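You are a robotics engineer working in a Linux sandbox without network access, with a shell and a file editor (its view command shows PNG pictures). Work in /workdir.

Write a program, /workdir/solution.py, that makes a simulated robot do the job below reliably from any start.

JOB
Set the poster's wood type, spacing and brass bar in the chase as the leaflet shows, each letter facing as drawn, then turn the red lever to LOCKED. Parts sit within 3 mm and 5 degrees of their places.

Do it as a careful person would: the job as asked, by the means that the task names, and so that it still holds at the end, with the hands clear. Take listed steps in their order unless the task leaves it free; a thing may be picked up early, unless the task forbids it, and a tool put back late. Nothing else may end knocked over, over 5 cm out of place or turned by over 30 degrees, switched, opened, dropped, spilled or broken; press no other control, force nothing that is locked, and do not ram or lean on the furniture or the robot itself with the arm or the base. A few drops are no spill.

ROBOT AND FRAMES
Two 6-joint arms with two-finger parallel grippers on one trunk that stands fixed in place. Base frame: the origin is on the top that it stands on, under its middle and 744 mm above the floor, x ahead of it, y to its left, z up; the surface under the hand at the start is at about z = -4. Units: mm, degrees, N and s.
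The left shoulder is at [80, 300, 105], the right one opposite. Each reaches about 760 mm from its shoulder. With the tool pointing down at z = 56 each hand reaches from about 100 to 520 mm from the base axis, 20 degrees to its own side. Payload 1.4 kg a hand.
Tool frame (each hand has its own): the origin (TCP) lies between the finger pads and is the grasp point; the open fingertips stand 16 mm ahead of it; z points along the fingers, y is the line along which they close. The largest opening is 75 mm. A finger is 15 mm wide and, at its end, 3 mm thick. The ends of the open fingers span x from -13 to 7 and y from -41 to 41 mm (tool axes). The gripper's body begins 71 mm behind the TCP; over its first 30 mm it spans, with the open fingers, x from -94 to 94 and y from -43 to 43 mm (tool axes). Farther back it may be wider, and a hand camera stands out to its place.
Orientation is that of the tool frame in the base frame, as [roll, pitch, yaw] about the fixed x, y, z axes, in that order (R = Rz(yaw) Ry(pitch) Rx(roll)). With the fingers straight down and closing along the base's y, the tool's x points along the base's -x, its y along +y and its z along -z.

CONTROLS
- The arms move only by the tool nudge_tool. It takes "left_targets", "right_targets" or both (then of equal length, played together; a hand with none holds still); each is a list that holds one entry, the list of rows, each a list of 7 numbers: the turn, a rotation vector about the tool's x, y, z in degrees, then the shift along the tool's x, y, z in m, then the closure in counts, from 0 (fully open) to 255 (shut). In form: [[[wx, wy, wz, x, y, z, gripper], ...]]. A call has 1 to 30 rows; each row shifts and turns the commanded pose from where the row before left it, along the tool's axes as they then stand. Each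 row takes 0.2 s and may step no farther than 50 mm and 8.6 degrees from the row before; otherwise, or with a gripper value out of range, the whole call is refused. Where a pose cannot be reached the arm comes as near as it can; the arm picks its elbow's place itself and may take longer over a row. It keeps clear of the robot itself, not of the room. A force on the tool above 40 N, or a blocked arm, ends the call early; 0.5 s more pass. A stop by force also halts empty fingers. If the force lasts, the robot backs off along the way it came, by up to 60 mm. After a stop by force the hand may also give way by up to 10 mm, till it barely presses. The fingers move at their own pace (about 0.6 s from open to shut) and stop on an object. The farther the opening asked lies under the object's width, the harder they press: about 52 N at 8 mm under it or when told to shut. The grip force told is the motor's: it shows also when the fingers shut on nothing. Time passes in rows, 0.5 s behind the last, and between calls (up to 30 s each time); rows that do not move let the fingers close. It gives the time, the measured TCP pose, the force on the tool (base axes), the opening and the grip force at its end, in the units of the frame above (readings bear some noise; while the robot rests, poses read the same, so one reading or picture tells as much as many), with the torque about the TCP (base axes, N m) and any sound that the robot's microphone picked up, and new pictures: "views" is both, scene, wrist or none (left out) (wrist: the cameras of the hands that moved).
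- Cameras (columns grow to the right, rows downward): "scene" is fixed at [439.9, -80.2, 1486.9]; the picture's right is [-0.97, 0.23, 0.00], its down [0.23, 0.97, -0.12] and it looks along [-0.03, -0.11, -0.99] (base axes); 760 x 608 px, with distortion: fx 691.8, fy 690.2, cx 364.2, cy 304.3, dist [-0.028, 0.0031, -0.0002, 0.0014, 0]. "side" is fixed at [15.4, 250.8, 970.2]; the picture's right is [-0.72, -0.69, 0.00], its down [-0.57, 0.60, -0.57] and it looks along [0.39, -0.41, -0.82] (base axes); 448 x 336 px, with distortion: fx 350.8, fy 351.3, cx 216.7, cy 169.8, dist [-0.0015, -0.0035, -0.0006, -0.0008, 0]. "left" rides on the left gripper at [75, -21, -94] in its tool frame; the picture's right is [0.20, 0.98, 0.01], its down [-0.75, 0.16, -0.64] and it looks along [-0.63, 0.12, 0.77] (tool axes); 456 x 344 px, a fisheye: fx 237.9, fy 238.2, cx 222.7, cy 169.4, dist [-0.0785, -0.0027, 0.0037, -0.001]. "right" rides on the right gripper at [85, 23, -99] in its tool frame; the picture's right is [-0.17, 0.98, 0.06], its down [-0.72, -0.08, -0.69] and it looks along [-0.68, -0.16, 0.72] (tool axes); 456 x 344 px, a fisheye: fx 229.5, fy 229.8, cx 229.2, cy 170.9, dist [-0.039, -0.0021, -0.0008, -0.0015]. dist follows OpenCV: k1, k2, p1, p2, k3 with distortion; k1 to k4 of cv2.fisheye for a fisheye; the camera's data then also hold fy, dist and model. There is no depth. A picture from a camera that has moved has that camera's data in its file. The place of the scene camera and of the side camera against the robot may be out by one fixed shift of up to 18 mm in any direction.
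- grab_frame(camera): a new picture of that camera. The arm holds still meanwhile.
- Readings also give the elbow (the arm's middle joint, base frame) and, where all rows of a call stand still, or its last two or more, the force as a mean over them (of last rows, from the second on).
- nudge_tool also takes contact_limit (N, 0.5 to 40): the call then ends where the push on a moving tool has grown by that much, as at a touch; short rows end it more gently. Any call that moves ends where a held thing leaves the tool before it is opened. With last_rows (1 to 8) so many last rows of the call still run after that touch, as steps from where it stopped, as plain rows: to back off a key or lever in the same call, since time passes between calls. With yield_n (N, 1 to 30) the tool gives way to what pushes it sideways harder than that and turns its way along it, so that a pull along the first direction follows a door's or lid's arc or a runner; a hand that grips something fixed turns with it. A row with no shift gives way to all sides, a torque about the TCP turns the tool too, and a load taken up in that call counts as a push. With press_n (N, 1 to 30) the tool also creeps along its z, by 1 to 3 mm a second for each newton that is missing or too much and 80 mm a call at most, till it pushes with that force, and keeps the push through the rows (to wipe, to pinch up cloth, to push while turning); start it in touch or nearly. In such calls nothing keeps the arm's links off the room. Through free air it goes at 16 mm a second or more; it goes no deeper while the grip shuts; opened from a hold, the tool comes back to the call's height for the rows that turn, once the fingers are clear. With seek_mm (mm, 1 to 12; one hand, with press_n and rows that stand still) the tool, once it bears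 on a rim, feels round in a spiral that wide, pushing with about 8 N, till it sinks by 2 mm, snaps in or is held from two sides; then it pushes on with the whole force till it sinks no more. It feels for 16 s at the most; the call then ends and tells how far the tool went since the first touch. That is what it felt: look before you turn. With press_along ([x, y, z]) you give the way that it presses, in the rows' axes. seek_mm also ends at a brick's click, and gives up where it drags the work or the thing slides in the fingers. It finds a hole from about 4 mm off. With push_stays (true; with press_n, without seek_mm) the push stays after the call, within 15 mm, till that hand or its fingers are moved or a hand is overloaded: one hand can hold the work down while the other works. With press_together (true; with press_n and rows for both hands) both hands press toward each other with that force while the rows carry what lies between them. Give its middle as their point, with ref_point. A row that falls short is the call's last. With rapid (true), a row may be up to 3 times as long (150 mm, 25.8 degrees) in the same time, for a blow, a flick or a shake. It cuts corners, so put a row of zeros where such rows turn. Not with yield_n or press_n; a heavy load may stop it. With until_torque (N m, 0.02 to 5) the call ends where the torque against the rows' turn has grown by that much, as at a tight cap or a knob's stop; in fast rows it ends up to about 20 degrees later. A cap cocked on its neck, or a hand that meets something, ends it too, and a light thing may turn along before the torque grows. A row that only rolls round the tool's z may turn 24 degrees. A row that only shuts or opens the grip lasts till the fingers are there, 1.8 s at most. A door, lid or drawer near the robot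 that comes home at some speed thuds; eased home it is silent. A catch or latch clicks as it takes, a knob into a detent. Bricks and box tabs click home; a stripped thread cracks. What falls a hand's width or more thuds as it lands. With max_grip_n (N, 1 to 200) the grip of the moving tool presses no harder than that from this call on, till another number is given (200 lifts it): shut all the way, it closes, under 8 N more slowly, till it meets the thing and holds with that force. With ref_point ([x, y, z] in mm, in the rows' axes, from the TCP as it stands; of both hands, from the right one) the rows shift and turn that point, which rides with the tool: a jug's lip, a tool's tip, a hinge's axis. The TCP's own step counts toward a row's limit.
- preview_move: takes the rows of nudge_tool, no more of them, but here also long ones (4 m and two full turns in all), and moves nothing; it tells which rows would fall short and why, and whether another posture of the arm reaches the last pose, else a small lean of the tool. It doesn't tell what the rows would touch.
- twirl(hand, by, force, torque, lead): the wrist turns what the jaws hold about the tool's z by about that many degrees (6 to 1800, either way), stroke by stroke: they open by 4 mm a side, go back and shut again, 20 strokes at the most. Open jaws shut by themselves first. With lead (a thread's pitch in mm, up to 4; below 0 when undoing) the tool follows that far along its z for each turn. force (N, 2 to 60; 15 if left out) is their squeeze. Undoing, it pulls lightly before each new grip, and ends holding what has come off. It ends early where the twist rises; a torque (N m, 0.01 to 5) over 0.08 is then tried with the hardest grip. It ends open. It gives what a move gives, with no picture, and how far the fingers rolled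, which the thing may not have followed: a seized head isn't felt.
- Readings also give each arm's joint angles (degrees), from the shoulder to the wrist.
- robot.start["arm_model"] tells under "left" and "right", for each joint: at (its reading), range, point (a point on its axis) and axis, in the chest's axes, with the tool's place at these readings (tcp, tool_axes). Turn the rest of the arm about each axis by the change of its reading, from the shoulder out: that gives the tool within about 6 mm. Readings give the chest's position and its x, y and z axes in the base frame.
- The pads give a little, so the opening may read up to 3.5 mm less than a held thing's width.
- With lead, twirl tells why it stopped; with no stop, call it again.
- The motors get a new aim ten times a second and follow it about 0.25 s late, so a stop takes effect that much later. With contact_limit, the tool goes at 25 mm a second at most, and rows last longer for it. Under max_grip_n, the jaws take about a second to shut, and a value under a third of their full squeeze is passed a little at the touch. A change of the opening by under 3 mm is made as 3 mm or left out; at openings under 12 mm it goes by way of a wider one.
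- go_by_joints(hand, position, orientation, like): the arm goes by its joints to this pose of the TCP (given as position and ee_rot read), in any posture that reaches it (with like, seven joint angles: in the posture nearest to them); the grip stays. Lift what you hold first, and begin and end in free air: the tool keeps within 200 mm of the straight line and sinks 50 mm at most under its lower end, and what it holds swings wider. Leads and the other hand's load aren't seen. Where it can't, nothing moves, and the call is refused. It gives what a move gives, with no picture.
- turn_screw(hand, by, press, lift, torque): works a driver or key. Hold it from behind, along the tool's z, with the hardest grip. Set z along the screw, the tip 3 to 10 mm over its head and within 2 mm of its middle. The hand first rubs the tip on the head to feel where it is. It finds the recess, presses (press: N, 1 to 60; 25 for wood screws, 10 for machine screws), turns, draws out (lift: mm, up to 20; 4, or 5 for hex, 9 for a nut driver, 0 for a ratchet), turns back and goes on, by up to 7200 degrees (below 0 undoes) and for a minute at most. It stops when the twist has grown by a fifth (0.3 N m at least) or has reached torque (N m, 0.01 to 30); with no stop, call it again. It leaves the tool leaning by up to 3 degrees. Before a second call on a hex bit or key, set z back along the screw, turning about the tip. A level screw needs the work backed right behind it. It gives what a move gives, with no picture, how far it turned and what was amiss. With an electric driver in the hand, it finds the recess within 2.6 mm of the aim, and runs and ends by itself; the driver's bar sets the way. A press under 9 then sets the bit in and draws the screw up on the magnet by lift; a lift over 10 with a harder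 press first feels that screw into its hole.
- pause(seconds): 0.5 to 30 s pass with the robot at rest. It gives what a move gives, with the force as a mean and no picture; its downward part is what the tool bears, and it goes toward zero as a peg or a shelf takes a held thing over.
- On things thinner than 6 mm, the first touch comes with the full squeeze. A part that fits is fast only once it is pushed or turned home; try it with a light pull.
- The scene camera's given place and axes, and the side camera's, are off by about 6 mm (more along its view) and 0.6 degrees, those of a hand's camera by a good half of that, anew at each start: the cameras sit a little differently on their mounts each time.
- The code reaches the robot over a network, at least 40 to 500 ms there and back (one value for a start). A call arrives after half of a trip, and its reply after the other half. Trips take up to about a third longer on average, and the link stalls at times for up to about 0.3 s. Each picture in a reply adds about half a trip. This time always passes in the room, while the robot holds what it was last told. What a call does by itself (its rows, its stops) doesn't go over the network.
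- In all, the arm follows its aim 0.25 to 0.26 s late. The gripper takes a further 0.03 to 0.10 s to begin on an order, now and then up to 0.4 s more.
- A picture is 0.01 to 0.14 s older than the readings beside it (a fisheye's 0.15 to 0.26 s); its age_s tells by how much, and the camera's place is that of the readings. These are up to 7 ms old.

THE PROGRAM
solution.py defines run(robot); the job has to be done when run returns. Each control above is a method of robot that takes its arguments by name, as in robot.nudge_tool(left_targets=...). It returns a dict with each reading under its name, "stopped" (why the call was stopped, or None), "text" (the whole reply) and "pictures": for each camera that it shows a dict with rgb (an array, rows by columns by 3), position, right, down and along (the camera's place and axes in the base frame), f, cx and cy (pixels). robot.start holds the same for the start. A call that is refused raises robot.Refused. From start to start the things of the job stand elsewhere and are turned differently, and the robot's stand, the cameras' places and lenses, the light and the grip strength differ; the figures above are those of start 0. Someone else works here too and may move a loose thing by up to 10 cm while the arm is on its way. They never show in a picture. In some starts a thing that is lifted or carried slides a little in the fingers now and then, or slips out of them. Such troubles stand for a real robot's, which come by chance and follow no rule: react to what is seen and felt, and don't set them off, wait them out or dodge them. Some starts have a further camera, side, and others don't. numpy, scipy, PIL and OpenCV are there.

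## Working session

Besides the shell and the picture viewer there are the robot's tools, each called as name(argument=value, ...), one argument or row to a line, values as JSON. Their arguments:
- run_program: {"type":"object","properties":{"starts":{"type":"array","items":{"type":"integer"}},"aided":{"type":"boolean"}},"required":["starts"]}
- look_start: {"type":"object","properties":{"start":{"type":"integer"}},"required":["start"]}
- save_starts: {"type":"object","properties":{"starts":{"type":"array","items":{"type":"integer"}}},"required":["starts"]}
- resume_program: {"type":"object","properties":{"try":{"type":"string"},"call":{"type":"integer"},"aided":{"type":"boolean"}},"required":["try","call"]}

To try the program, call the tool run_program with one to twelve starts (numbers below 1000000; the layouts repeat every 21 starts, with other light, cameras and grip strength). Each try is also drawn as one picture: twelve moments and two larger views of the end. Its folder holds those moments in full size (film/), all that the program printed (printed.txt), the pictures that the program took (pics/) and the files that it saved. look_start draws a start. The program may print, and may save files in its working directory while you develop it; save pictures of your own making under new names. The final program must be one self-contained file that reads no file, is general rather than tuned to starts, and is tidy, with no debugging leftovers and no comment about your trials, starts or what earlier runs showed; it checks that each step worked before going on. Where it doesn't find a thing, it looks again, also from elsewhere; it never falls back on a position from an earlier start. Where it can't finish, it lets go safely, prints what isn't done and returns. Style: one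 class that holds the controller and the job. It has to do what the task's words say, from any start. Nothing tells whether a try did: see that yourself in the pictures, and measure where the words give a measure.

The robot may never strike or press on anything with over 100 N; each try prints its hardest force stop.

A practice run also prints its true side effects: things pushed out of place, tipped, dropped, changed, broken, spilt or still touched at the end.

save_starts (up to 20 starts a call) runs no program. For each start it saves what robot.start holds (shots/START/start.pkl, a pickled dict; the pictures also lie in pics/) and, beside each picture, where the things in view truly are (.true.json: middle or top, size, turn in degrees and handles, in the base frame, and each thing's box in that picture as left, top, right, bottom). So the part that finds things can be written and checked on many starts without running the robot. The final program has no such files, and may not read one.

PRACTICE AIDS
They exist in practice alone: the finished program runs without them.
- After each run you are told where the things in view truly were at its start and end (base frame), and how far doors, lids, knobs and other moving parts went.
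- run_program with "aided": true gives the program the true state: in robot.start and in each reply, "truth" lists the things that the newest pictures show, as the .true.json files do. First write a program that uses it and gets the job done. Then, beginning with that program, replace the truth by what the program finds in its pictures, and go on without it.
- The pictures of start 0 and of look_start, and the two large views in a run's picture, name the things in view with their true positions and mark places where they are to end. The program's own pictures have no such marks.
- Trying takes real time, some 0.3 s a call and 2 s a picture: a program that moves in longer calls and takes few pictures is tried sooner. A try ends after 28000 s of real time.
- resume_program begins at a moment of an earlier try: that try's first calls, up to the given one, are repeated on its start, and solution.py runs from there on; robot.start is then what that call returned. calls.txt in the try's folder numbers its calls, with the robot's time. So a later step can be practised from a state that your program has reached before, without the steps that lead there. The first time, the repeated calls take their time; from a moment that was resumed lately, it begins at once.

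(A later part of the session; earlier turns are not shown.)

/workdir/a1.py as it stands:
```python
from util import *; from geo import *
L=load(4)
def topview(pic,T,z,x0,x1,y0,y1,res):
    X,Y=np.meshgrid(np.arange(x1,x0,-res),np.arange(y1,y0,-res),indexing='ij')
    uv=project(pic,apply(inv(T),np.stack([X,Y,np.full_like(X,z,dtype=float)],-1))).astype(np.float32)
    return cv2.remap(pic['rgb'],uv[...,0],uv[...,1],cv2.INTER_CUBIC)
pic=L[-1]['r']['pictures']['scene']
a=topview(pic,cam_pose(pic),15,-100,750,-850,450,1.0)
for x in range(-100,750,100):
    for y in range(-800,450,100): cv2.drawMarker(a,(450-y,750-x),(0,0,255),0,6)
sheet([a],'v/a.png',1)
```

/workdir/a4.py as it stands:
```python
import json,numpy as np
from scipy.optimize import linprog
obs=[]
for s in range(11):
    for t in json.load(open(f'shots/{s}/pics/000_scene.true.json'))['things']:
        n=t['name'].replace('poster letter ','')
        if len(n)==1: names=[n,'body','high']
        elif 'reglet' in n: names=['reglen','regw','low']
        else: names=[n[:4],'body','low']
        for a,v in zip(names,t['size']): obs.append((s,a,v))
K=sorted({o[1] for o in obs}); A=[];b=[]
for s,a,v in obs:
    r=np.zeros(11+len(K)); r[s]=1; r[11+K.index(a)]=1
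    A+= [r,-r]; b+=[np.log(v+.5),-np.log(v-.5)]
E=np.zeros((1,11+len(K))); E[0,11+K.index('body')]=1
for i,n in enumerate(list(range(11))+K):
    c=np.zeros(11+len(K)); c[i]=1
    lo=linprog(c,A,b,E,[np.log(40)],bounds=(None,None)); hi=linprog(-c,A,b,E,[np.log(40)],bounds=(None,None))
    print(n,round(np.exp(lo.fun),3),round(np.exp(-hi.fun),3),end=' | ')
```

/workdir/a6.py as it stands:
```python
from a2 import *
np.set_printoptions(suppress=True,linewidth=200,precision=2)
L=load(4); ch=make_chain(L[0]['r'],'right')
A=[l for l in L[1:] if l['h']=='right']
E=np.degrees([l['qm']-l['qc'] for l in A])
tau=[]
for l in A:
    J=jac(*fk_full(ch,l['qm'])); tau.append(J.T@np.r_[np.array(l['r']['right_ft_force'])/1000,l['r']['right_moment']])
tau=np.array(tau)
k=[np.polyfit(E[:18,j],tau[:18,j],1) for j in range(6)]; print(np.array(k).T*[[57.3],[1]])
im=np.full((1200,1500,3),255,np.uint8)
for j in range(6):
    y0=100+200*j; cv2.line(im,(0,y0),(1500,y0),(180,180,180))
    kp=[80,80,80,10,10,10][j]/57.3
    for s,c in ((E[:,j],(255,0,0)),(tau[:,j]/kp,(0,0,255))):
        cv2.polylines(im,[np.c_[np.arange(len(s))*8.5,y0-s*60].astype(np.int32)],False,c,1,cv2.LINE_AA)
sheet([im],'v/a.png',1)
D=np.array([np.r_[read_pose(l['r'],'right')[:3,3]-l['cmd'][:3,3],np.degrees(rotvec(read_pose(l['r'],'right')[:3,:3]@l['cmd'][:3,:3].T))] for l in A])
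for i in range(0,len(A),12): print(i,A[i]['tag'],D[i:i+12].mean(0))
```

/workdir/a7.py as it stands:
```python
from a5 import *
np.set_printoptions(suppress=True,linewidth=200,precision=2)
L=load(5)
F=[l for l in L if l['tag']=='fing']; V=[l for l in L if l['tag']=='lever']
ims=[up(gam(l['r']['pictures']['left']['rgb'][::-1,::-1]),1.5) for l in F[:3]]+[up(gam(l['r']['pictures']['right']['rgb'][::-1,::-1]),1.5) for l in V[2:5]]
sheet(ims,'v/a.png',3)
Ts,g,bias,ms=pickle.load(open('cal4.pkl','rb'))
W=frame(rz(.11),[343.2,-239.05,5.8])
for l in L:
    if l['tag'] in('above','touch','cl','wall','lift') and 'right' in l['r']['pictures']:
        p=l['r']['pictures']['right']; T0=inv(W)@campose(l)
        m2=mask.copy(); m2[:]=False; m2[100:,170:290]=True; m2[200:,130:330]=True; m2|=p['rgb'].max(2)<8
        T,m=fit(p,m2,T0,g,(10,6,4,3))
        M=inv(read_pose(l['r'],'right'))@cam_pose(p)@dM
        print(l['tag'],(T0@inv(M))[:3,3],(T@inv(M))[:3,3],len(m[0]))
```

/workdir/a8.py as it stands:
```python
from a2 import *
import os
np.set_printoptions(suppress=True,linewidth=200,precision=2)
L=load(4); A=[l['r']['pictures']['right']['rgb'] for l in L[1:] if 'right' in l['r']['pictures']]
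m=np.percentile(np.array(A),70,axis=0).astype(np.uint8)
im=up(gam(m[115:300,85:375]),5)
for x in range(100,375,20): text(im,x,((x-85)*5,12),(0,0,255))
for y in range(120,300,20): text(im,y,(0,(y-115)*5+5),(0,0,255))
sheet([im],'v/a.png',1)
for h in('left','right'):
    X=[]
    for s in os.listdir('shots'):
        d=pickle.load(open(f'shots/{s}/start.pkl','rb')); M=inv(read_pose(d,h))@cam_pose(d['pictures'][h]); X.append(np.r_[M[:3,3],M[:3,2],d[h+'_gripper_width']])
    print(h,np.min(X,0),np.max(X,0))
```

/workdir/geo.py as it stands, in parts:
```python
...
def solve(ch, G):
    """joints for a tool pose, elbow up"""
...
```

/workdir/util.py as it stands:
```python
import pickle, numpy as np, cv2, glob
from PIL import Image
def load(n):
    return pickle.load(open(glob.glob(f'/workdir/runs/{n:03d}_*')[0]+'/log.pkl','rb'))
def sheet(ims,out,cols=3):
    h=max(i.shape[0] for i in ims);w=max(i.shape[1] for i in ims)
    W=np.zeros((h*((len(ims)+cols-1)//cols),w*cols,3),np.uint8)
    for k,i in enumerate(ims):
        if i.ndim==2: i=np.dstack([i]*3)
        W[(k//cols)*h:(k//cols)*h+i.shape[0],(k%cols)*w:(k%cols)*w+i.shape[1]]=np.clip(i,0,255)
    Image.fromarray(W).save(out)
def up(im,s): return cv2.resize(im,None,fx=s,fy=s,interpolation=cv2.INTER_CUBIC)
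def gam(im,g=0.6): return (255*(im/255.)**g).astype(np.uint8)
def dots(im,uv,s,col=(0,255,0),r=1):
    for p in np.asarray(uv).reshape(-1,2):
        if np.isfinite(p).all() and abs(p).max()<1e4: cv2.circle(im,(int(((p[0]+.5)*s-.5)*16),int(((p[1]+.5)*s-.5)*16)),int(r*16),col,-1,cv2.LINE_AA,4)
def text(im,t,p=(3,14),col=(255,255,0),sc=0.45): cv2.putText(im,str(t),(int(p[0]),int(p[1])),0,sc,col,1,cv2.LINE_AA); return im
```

View /workdir/v/a.png

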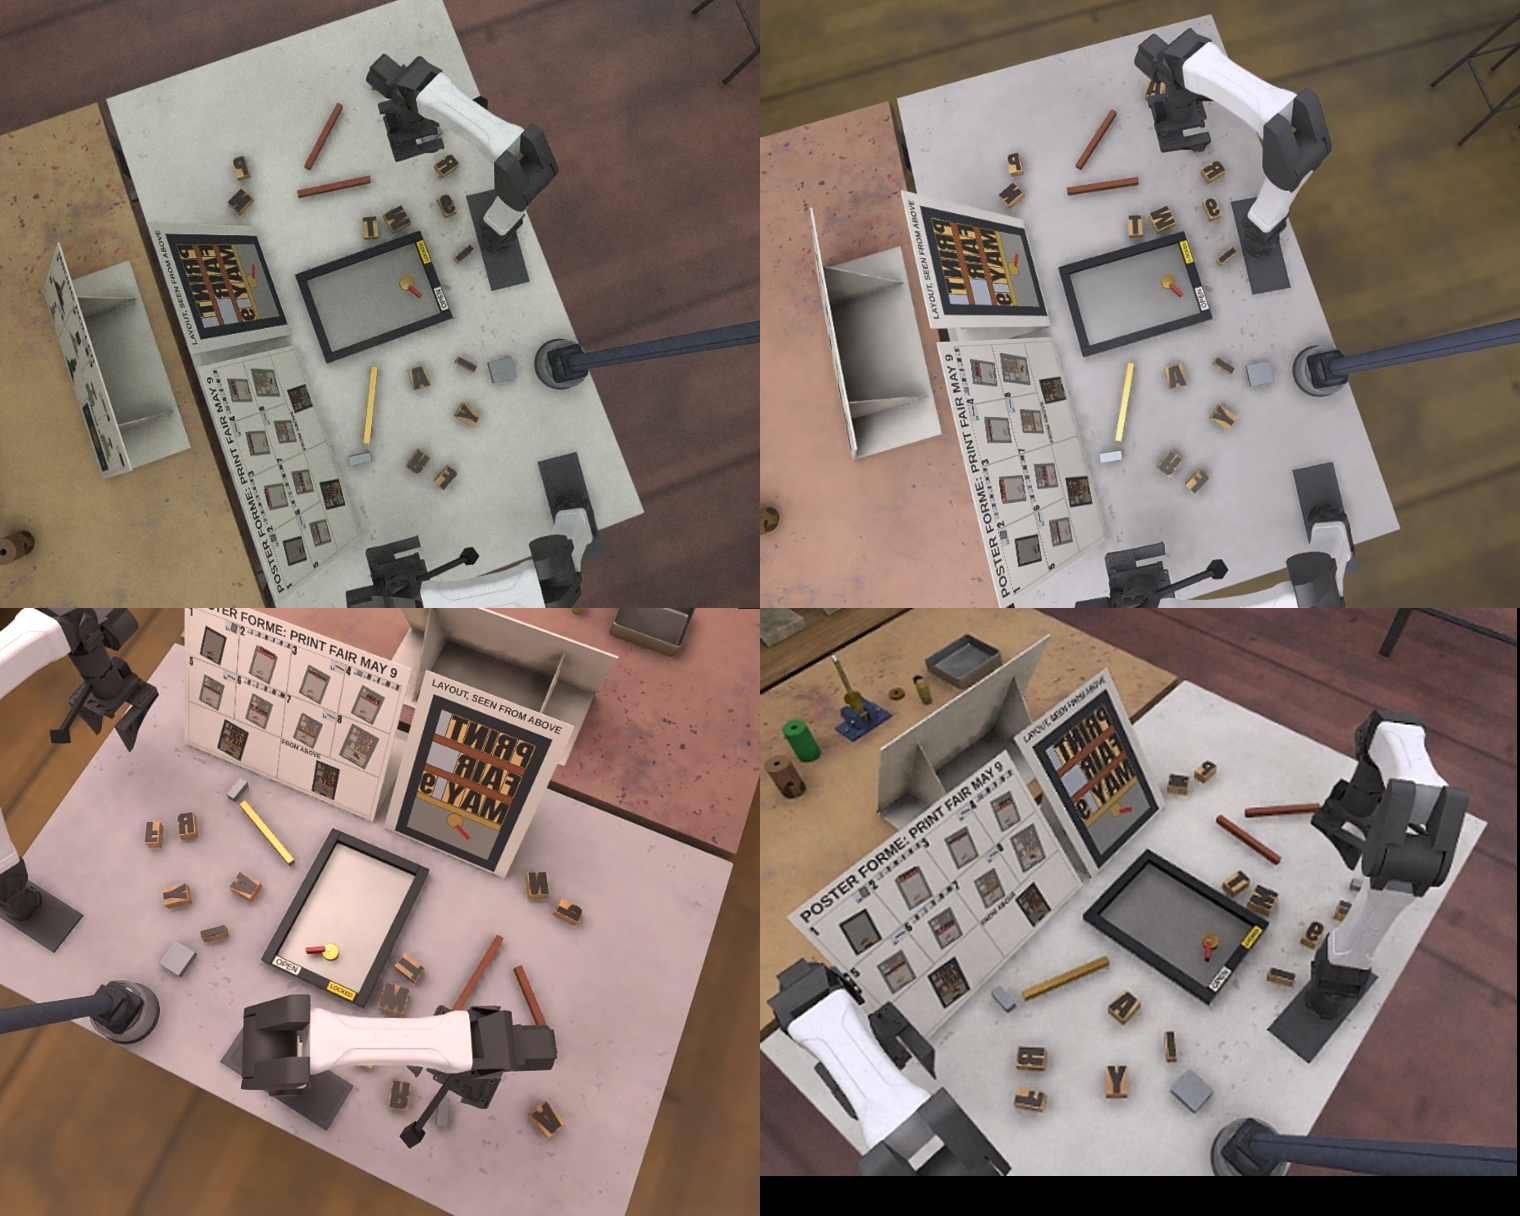

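```bash
cd /workdir && mkdir -p src old && mv a1.py a4.py a6.py a7.py a8.py old/
cat > src/p1_geometry.py <<'E'
# ---------------------------------------------------------------- geometry


def rot(vector):
    return cv2.Rodrigues(np.asarray(vector, float).reshape(3, 1))[0]


def rotvec(R):
    return Rotation.from_matrix(R).as_rotvec()


def frame(R=None, p=(0, 0, 0)):
    T = np.eye(4)
    if R is not None:
        T[:3, :3] = R
    T[:3, 3] = p
    return T


def shift(x=0, y=0, z=0):
    return frame(None, (x, y, z))


def turn(x=0, y=0, z=0):
    return frame(rot((x, y, z)))


def twist(x):
    return frame(rot(x[3:6]), x[:3])


def inv(T):
    return frame(T[:3, :3].T, -T[:3, :3].T @ T[:3, 3])


def apply(T, points):
    return np.asarray(points, float) @ T[:3, :3].T + T[:3, 3]


def between(A, B):
    """The shift and the turn that lead from A to B, in A's axes."""
    D = inv(A) @ B
    return np.r_[D[:3, 3], rotvec(D[:3, :3])]


def wrap(angle, period=2 * np.pi):
    return (angle + period / 2) % period - period / 2


def yaw_of(T):
    return np.arctan2(-T[0, 1], T[1, 1])


def axes_frame(axes, position):
    U, _, V = np.linalg.svd(np.array(axes, float).T)
    return frame(U @ V, position)


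def at_height(xy, z):
    xy = np.asarray(xy, float)
    return np.concatenate([xy, np.full(xy.shape[:-1] + (1,), z)], -1)


def dense(ring, n):
    """A closed ring of points with each side cut into n."""
    t = np.arange(n)[:, None] / n
    return (ring[:, None] * (1 - t) + np.roll(ring, -1, 0)[:, None] * t).reshape(-1, 3)


def box_distance(points, box):
    """Distance of points from a box (pose of its middle, half sizes); negative inside."""
    pose, half = box
    d = np.abs((points - pose[:3, 3]) @ pose[:3, :3]) - half
    return norm(np.maximum(d, 0), axis=-1) + np.minimum(d.max(-1), 0)


# -------------------------------------------------------------- kinematics


def make_chain(start, hand):
    model = start['arm_model'][hand]
    chest = axes_frame(start['chest axes'], start['chest position'])
    axis = np.array(model['axis'], float)[JOINTS] @ chest[:3, :3].T
    return Record(at=np.radians(model['at'])[JOINTS], range=np.radians(model['range'])[JOINTS],
                  point=apply(chest, np.array(model['point'], float)[JOINTS]),
                  axis=axis / norm(axis, axis=1)[:, None],
                  tool=chest @ axes_frame(model['tool_axes'], model['tcp']))


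def links(chain, q):
    """The tool's pose, and a point and the axis of each joint."""
    R, p = np.eye(3), np.zeros(3)
    points, axes = np.zeros((6, 3)), np.zeros((6, 3))
    for j in range(6):
        points[j], axes[j] = R @ chain.point[j] + p, R @ chain.axis[j]
        R = R @ rot(chain.axis[j] * (q[j] - chain.at[j]))
        p = points[j] - R @ chain.point[j]
    return frame(R, p) @ chain.tool, points, axes


def forward(chain, q):
    return links(chain, q)[0]


def inverse(chain, goal, seed=None):
    """Joint angles for a tool pose, near the seed or else with the elbow up; None if there are none."""
    if seed is None:
        wrist = apply(goal, WRIST) - chain.point[0]
        bearing, sense = np.arctan2(wrist[1], wrist[0]), np.sign(chain.axis[0][2])
        seed = [sense * bearing, 0.35, 1.5, 1.2, np.pi / 2, sense * wrap(bearing - yaw_of(goal))]
    q, weight = np.array(seed, float), np.array([1, 1, 1, 200, 200, 200.0])
    for _ in range(20):
        T, points, axes = links(chain, q)
        error = weight * np.r_[goal[:3, 3] - T[:3, 3], rotvec(goal[:3, :3] @ T[:3, :3].T)]
        if np.abs(error).max() < 1e-2:
            q[5] = wrap(q[5])
            return q
        J = np.vstack([np.cross(axes, T[:3, 3] - points).T, axes.T]) * weight[:, None]
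        step = np.linalg.solve(J.T @ J + np.eye(6), J.T @ error)
        q += step * min(1, 0.5 / np.abs(step).max())
    return None


# ----------------------------------------------------------------- cameras


def project(lens, P):
    """Pixels of points given in the camera's frame."""
    k = lens['dist']
    if lens['model'] == 'fisheye':
        r = np.hypot(P[..., 0], P[..., 1]) + 1e-12
        t = np.minimum(np.arctan2(r, P[..., 2]), 1.5)
        gain = t * np.polyval([*k[3::-1], 1], t * t) / r
        x, y = P[..., 0] * gain, P[..., 1] * gain
    else:
        z = np.maximum(P[..., 2], np.hypot(P[..., 0], P[..., 1]) / 1.5 + 1e-6)
        x, y = distort(k, P[..., 0] / z, P[..., 1] / z)
    return np.stack([lens['f'] * x + lens['cx'], lens['fy'] * y + lens['cy']], -1)


def distort(k, a, b):
    r2 = a * a + b * b
    gain = 1 + r2 * (k[0] + r2 * (k[1] + r2 * k[4]))
    return (a * gain + 2 * k[2] * a * b + k[3] * (r2 + 2 * a * a),
            b * gain + k[2] * (r2 + 2 * b * b) + 2 * k[3] * a * b)


def rays(lens, uv):
    """Directions of pixels, in the camera's frame."""
    uv, k = np.asarray(uv, float), lens['dist']
    x, y = (uv[..., 0] - lens['cx']) / lens['f'], (uv[..., 1] - lens['cy']) / lens['fy']
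    if lens['model'] == 'fisheye':
        t = d = np.hypot(x, y) + 1e-12
        for _ in range(10):
            t = np.minimum(d / np.polyval([*k[3::-1], 1], t * t), 1.5)
        return np.stack([x * np.sin(t) / d, y * np.sin(t) / d, np.cos(t)], -1)
    a, b = x, y
    for _ in range(8):
        u, v = distort(k, a, b)
        a, b = a + x - u, b + y - v
    d = np.stack([a, b, np.ones_like(a)], -1)
    return d / norm(d, axis=-1, keepdims=True)


def pixels(view, points):
    return project(view.lens, apply(inv(view.pose), points))


def on_plane(view, uv, z):
    """Where pixels meet the level plane at z; far away for those that look up."""
    d = rays(view.lens, uv) @ view.pose[:3, :3].T
    return view.pose[:3, 3] + d * ((z - view.pose[2, 3]) / np.minimum(d[..., 2], -1e-3))[..., None]


def sample(image, uv, border=0):
    uv = np.asarray(uv, np.float32)
    return cv2.remap(image, uv[..., 0], uv[..., 1], cv2.INTER_LINEAR, borderValue=(border,) * 3)


def blur(image, sigma):
    return cv2.GaussianBlur(np.asarray(image, np.float32), (0, 0), sigma)


def disc(radius):
    return cv2.getStructuringElement(cv2.MORPH_ELLIPSE, (2 * int(radius) + 1,) * 2)


def grow(mask, radius):
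    return cv2.dilate(mask.astype(np.uint8), disc(radius)) > 0


def outline(view, points):
    """Mask of the pixels that the convex hull of the points covers."""
    mask = np.zeros(view.gray.shape, np.uint8)
    cv2.fillConvexPoly(mask, cv2.convexHull(np.round(pixels(view, points)).astype(np.int32)), 1)
    return mask > 0


E
cat > src/p0_head.py <<'E'
"""Sets the poster's type, spacing and brass bar in the chase and locks it."""
import itertools
from types import SimpleNamespace as Record

import cv2
import numpy as np
from numpy.linalg import norm
from scipy.ndimage import gaussian_filter1d, maximum_filter1d
from scipy.optimize import least_squares
from scipy.spatial.transform import Rotation

DEG = np.pi / 180
JOINTS = [0, 1, 3, 4, 5, 6]
WRIST = (-44, 0, -170)
INNER, WALL, WALL_TOP, WALL_FOOT = np.array([109.05, 72.2]), 16.9, 12.85, -1.3
NORMALS = np.array([[1, 0, 0], [0, 1, 0], [-1, 0, 0], [0, -1, 0.0]])
CORNERS = np.array([[1, -1], [1, 1], [-1, 1], [-1, -1.0]])
EDGE_BIAS = 0.17


E
cat > src/p2_edges.py <<'E'
# ------------------------------------------------- dark edges: chase, fingers


def find_edges(view, T, P, along, outward, reach):
    """The dark-to-light edges near the projected points: pixels, normals, found, in sight."""
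    u = project(view.lens, apply(T, P))
    t = project(view.lens, apply(T, P + 0.1 * along)) - u
    t /= norm(t, axis=1)[:, None] + 1e-12
    n = np.c_[-t[:, 1], t[:, 0]]
    n *= np.sign((n * (project(view.lens, apply(T, P + 0.1 * outward)) - u)).sum(1))[:, None]
    s = np.arange(-reach - 4, reach + 4.01, 0.5)
    line = u[:, None] + n[:, None] * s[None, :, None]
    profile = sum(sample(view.gray, line + k * t[:, None]) for k in (-1, 0, 1)) / 3
    hidden = maximum_filter1d(sample(view.hidden.astype(np.float32), line, 1) > 0, 11, axis=1)
    slope = 2 * gaussian_filter1d(profile, 1.6, axis=1, order=1)
    score = np.where(hidden | (np.roll(profile, 6, axis=1) > 0.5), 0, slope)
    score[:, :7] = score[:, -7:] = 0
    i, row = np.clip(score.argmax(1), 1, len(s) - 2), np.arange(len(u))
    a, b, c = slope[row, i - 1], slope[row, i], slope[row, i + 1]
    offset = s[i] + 0.25 * (a - c) / np.minimum(a - 2 * b + c, -1e-9)
    in_sight = ~hidden[:, len(s) // 2]
    found = in_sight & (score[row, i] > 0.035) & (b >= a) & (b >= c)
    return u + n * np.where(found, offset + EDGE_BIAS, 0)[:, None], n, found, in_sight


def pose_jacobian(lens, T, P):
    """Pixels of a thing's points, and how they go with its shift and turn in its own axes."""
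    Q = apply(T, P)
    u = project(lens, Q)
    A = np.stack([(project(lens, Q + 0.01 * T[:3, k]) - u) / 0.01 for k in range(3)], -1)
    return u, np.concatenate([A, np.cross(P[:, None], A)], -1)


def fit_edges(view, camera, edges, sigma, reaches):
    """Refines a camera's pose against a dark thing; sigma is the doubt in it, in the camera's axes."""
    x, prior, to_camera = np.zeros(6), np.diag(1 / np.square(sigma)), inv(camera)
    for reach in reaches:
        P, along, outward = edges((camera @ inv(twist(x)))[:3, 3])
        P, along, outward = apply(to_camera, P), along @ camera[:3, :3], outward @ camera[:3, :3]
        seen, n, found, in_sight = find_edges(view, twist(x), P, along, outward, reach)
        for spread in (reach / 2, reach / 4, reach / 6, reach / 6):
            u, J = pose_jacobian(view.lens, twist(x), P)
            J, miss = np.einsum('ni,nij->nj', n, J), ((u - seen) * n).sum(1)
            weight = found / (spread ** 2 + miss ** 2)
            info = J.T @ (J * weight[:, None])
            x -= np.linalg.solve(info + prior, J.T @ (weight * miss) + prior @ x)
    hits = (found & (np.abs(miss) < 0.7)).sum()
    return Record(pose=camera @ inv(twist(x)), info=info, hits=hits, share=hits / max(in_sight.sum(), 1))


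def chase_edges(eye):
    """Points on the inner and outer outline of the chase's frame as the eye sees it, in units."""
    P, along, outward = [], [], []
    for side, outer in itertools.product(range(4), (0, 1)):
        n, t, sense = NORMALS[side], NORMALS[(side + 1) % 4], 2 * outer - 1
        away, length = np.roll(INNER + outer * WALL, side)
        face_shows = (eye @ n - away) * sense > 0
        for k in np.linspace(-0.9, 0.9, int(length / 2.5)):
            labelled = side == 2 and abs(k) > 0.22 and not face_shows
            if not labelled:
                P.append(n * away + t * length * k + [0, 0, WALL_FOOT * outer if face_shows else WALL_TOP])
                along.append(t)
                outward.append(n * sense)
    return np.array(P), np.array(along), np.array(outward)


def top_view(view, image, z, half, step, border=0):
    """The image as it lies on a level plane round the origin; rows run along x."""
    grid = np.stack(np.meshgrid(*[np.arange(-h, h + step / 2, step) for h in half], indexing='ij'), -1)
    return sample(image, pixels(view, at_height(grid, z)), border), grid


def find_chase(view):
    """Pose and scale of the dark frame that fits best in an overhead view, and how well it fits."""
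    step, best = 4, (-1, None, None)
    gray, grid = top_view(view, np.minimum(view.gray, 0.8), 10, (760, 760), step, 0.8)
    local = np.stack(np.meshgrid(*[np.arange(-50, 51) * step] * 2, indexing='ij'), -1)
    for scale, yaw in itertools.product(np.arange(0.85, 1.3, 0.04), np.arange(-45, 46, 3) * DEG):
        depth = (np.abs(local @ turn(z=yaw)[:2, :2]) / scale - INNER).max(-1)
        wall, bed, round_it = (depth > 0) & (depth < WALL), depth < -3, np.abs(depth - WALL - 9) < 6
        pattern = bed / bed.sum() / 2 + round_it / round_it.sum() / 2 - wall / wall.sum()
        _, score, _, (column, row) = cv2.minMaxLoc(cv2.filter2D(gray, -1, pattern))
        if score > best[0]:
            best = (score, shift(*grid[row, column], 10 - WALL_TOP * scale) @ turn(z=yaw), scale)
    return best


E
cat > lib.py <<'E'
import glob
for _f in sorted(glob.glob('/workdir/src/p*.py')): exec(compile(open(_f).read(),_f,'exec'))
from util import load,sheet,up,gam,dots,text,pickle
np.set_printoptions(suppress=True,linewidth=200,precision=2)
SCALE={0:1.143,1:1.044,2:1.028,3:1.12,4:.982,5:1.029,6:1.143,7:1.081,8:.994,9:1.093,10:1.071}
E
cat > b3.py <<'E'
from lib import *
import time,os
S=[]
src=[(int(s),pickle.load(open(f'shots/{s}/start.pkl','rb')),None) for s in sorted(os.listdir('shots'),key=int)]
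for f in sorted(glob.glob('runs/006*')):
    L=pickle.load(open(f+'/log.pkl','rb')); src.append((int(f.split('start')[1]),L[4]['r'],L[0]['r']))
for s,r,st in src:
    p=r['pictures']['scene']; t=time.time()
    v=Record(lens=p,pose=axes_frame([p['right'],p['down'],p['along']],p['position']),gray=p['rgb'].astype(np.float32).mean(2))
    g,grid=top_view(v,v.gray,0,(500,400),10); v.gray/=np.percentile(g[60:],65); v.hidden=np.zeros(v.gray.shape,bool)
    sc,C,scale=find_chase(v); cam=inv(C)@v.pose; cam[:3,3]/=scale
    f=fit_edges(v,cam,chase_edges,[20,20,40,.005,.005,.05],(6,4,3,2,2))
    s2=(v.pose[2,3]+2)/f.pose[2,3]
    print(s,'%.2f %.2f %.3f %.3f'%(sc,scale,s2,SCALE[s%21]),f.hits,'%.2f %.1fs'%(f.share,time.time()-t),end=' | ')
    v.robot=v.pose; v.pose=f.pose.copy(); v.pose[:3,3]*=SCALE[s%21]; S.append((s,v,r,st))
pickle.dump(S,open('scenes.pkl','wb'))
E
python3 b3.py
```

```text
0 0.42 1.13 1.146 1.143 269 0.94 1.7s | 1 0.26 1.09 1.050 1.044 172 0.60 1.7s | 2 0.24 0.85 0.996 1.028 143 0.50 1.7s | 3 0.25 0.93 0.963 1.120 98 0.34 1.7s | 4 0.41 0.97 0.990 0.982 269 0.94 1.7s | 5 0.42 1.05 1.048 1.029 270 0.93 1.7s | 6 0.22 0.97 0.989 1.143 87 0.30 1.7s | 7 0.42 1.09 1.100 1.081 268 0.94 1.7s | 8 0.37 1.01 1.013 0.994 268 0.94 1.7s | 9 0.41 1.13 1.117 1.093 271 0.93 1.6s | 10 0.23 1.05 1.067 1.071 149 0.52 1.6s | 21 0.39 1.13 1.146 1.143 268 0.94 1.7s | 22 0.25 0.85 0.826 1.044 92 0.32 1.7s | 23 0.22 1.05 1.022 1.028 204 0.70 1.7s | 24 0.26 1.09 1.129 1.120 169 0.59 1.6s | 25 0.41 1.01 1.001 0.982 268 0.94 1.7s | 26 0.39 1.05 1.042 1.029 268 0.94 1.6s | 27 0.24 1.29 1.298 1.143 77 0.27 1.6s | 28 0.38 1.09 1.097 1.081 247 0.85 1.6s | 29 0.37 1.01 1.000 0.994 267 0.93 1.7s | 30 0.40 1.09 1.089 1.093 264 1.00 1.6s | 31 0.25 1.09 1.081 1.071 165 0.58 1.6s | 42 0.35 1.17 1.153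 1.143 266 0.92 1.6s | 43 0.26 0.89 0.936 1.044 100 0.34 1.6s | 44 0.39 1.01 1.025 1.028 223 0.78 1.6s | 45 0.26 0.93 0.995 1.120 93 0.33 1.6s | 46 0.41 0.97 0.996 0.982 268 0.94 1.6s | 47 0.40 1.05 1.042 1.029 268 0.94 1.7s | 48 0.29 0.97 0.970 1.143 88 0.30 1.7s | 49 0.42 1.09 1.102 1.081 271 0.93 1.7s | 50 0.45 1.01 1.000 0.994 286 0.99 1.7s | 1 0.37 1.05 1.050 1.044 268 0.94 1.7s | 10 0.38 1.05 1.069 1.071 268 0.94 1.8s | 23 0.41 1.01 1.023 1.028 265 0.91 1.7s | 28 0.38 1.09 1.097 1.081 254 0.88 1.7s | 3 0.41 1.13 1.144 1.120 277 0.97 1.7s | 42 0.37 1.17 1.153 1.143 264 0.91 1.7s | 46 0.42 0.97 0.996 0.982 268 0.94 1.7s | 5 0.41 1.05 1.048 1.029 270 0.93 1.7s | 50 0.44 1.01 0.999 0.994 287 0.99 1.7s | 6 0.34 1.17 1.162 1.143 236 0.81 1.8s | 9 0.42 1.13 1.117 1.093 271 0.93 1.7s | 
```

```bash
cd /workdir && cat > b4.py <<'E'
from lib import *
S=pickle.load(open('scenes.pkl','rb')); V={s:v for s,v,r,st in S if st is None}
def tri(obs):
    A=0;b=0;L=[]
    for s,u in obs:
        T=V[s].pose; d=T[:3,:3]@rays(V[s].lens,u); M=np.eye(3)-np.outer(d,d); A=A+M; b=b+M@T[:3,3]; L.append((M,T[:3,3]))
    x=np.linalg.solve(A,b); return x,np.array([np.linalg.norm(M@(x-c)) for M,c in L])
o21=np.array([760,0]);o42=np.array([0,608])
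for n,(a,b,c) in dict(layBL=((293,339),(1051,322),(386,828)),layBR=((263,229),(1024,215),(506,874)),layTL=((191,353),(930,328),(425,670)),layTR=((153,222),(902,190),(574,725)),leafBR=((295,347),(1052,337),(375,821)),leafTR=((198,365),(937,342),(411,667)),leafBL=((361,545),(1105,547),(185,745))).items():
    print(n,*tri([(0,a),(21,b-o21),(42,c-o42)]))
E
python3 b4.py
```

```text
layBL [193.44  15.69  -5.14] [12.01  7.97  4.86]
layBR [ 180.64 -226.85   32.98] [13.88  4.24  9.79]
layTL [352.35  17.03 269.48] [1.62 1.42 0.54]
layTR [ 345.06 -232.06  277.59] [6.03 2.79 4.26]
leafBR [198.04  40.95  -6.94] [4.96 1.04 4.41]
leafTR [347.9   41.32 267.79] [1.66 0.75 2.03]
leafBL [208.85 491.17 -38.76] [3.38 2.85 2.05]
```

```bash
cd /workdir && cat > b4.py <<'E'
from lib import *
S=pickle.load(open('scenes.pkl','rb')); V={s:v for s,v,r,st in S if st is None}
ims=[]
for s in (21,42):
    v=V[s]; b,a=np.meshgrid(np.arange(350,-30,-1.),np.arange(520,-280,-1.),indexing='ij')
    P=np.stack([194+b*.5+0.0*a,a,-3+b*.866],-1); im=sample(v.lens['rgb'],pixels(v,P))
    ims.append(im)
sheet(ims,'v/a.png',1)
E
python3 b4.py
```

```text
(no output)
```

View /workdir/v/a.png

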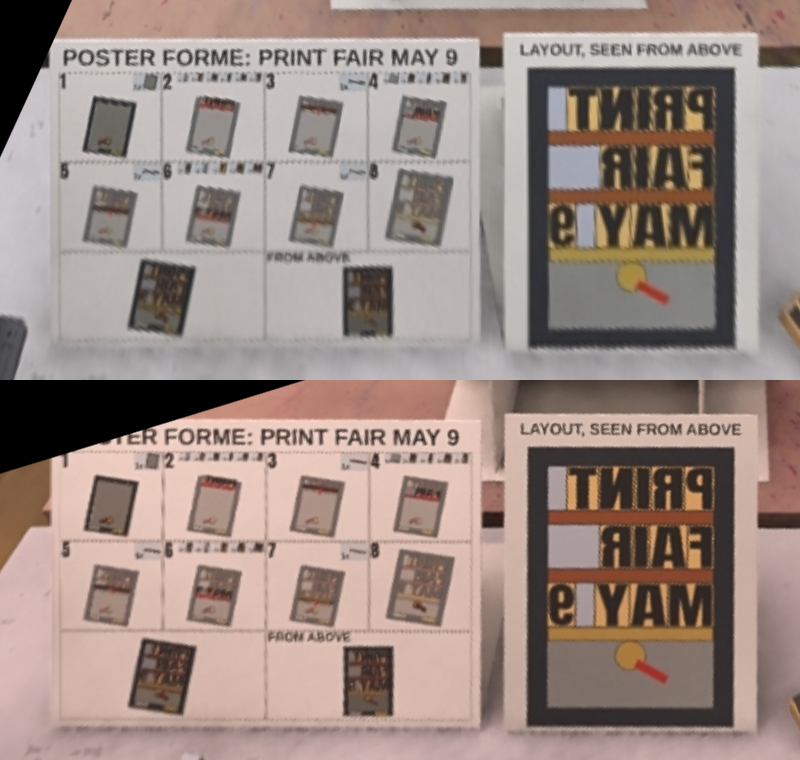

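```bash
cd /workdir && cat >> src/p0_head.py <<'E'
# The two cards lean back on stands: width, height and dark patches (middle, height, width, tallness).
CARD_LEAN = 30 * DEG
CARDS = [(430, 310, [(a, b, 44, 58) for a in (-155, -52, 52, 155) for b in (133, 222)]
          + [(-104, 50, 54, 72), (104, 50, 54, 72), (0, 291, 396, 12)]),
         (254, 317, [(0, 143, 208, 279)])]


E
cat > src/p3_cards.py <<'E'
def find_cards(view):
    """The leaning cards in an overhead view, as boxes."""
    step = 6
    gray = np.where(view.hidden, 0.65, np.clip(blur(view.gray, 1), 0.45, 0.8)).astype(np.float32)
    rise, across = np.meshgrid(np.arange(-24, 372, step), np.arange(-900, 900, step), indexing='ij')
    plane = np.stack([0 * rise, across, rise], -1)
    patterns = []
    for (k, (width, height, patches)), size in itertools.product(enumerate(CARDS), np.arange(0.76, 1.13, 0.04)):
        middle = int(size * width / 2 / step)
        a, b = np.meshgrid(np.arange(-middle, middle + 1) * step / size, rise[rise[:, 0] < size * height, 0] / size)
        dark = np.any([(np.abs(a - x) < w / 2) & (np.abs(b - y) < h / 2) for x, y, w, h in patches], 0)
        patterns.append((k, middle, np.array([3, size * width / 2, size * height / 2]), blur(~dark, 0.7)))
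    best = {}
    for x, yaw in itertools.product(range(40, 360, 7), np.arange(-24, 25, 3) * DEG):
        foot = turn(z=yaw) @ shift(x) @ turn(y=CARD_LEAN)
        face = sample(gray, pixels(view, apply(foot, plane)), 0.65)
        for k, middle, half, pattern in patterns:
            score = cv2.matchTemplate(face[:len(pattern)], pattern, cv2.TM_CCOEFF_NORMED)[0]
            if score.max() > best.get(k, [0.4])[0]:
                best[k] = (score.max(), (foot @ shift(0, across[0, score.argmax() + middle], half[2]), half))
    print([round(float(b[0]),2) for b in best.values()],end=' ')
    return [box for _, box in best.values()]


def box_corners(box):
    pose, half = box
    return apply(pose, np.vstack([at_height(CORNERS, -1), at_height(CORNERS, 1)]) * half)


E
cat > b4.py <<'E'
from lib import *
import time
S=pickle.load(open('scenes.pkl','rb')); ims=[]
for s,v,r,st in S:
    if st is None: continue
    t=time.time(); B=find_cards(v); im=v.lens['rgb'].copy()
    for b in B: cv2.polylines(im,[cv2.convexHull(pixels(v,box_corners(b)).astype(np.int32))],True,(0,255,0),1)
    print(s,[(b[1][2].round(),round(yaw_of(b[0])/DEG)) for b in B],round(time.time()-t,1)); ims.append(cv2.resize(im,None,fx=.5,fy=.5,interpolation=cv2.INTER_AREA))
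sheet(ims,'v/a.png',4)
E
python3 b4.py
```

```text
[0.7, 0.7] 1 [(np.float64(159.0), -6), (np.float64(155.0), 0)] 4.6
[0.78, 0.69] 10 [(np.float64(146.0), -3), (np.float64(155.0), 0)] 4.5
[0.71, 0.65] 23 [(np.float64(146.0), 0), (np.float64(143.0), 0)] 4.5
[0.82, 0.76] 28 [(np.float64(146.0), -15), (np.float64(143.0), 6)] 4.5
[0.75, 0.71] 3 [(np.float64(152.0), -6), (np.float64(161.0), 3)] 4.4
[0.79, 0.73] 42 [(np.float64(159.0), -3), (np.float64(155.0), 0)] 4.2
[0.79, 0.77] 46 [(np.float64(152.0), 9), (np.float64(155.0), 0)] 4.4
[0.79, 0.85] 5 [(np.float64(149.0), -6), (np.float64(146.0), 3)] 4.4
[0.83, 0.78] 50 [(np.float64(159.0), 0), (np.float64(143.0), 3)] 4.4
[0.77, 0.75] 6 [(np.float64(159.0), 0), (np.float64(161.0), 0)] 4.2
[0.85, 0.77] 9 [(np.float64(152.0), 0), (np.float64(143.0), 0)] 4.2
```

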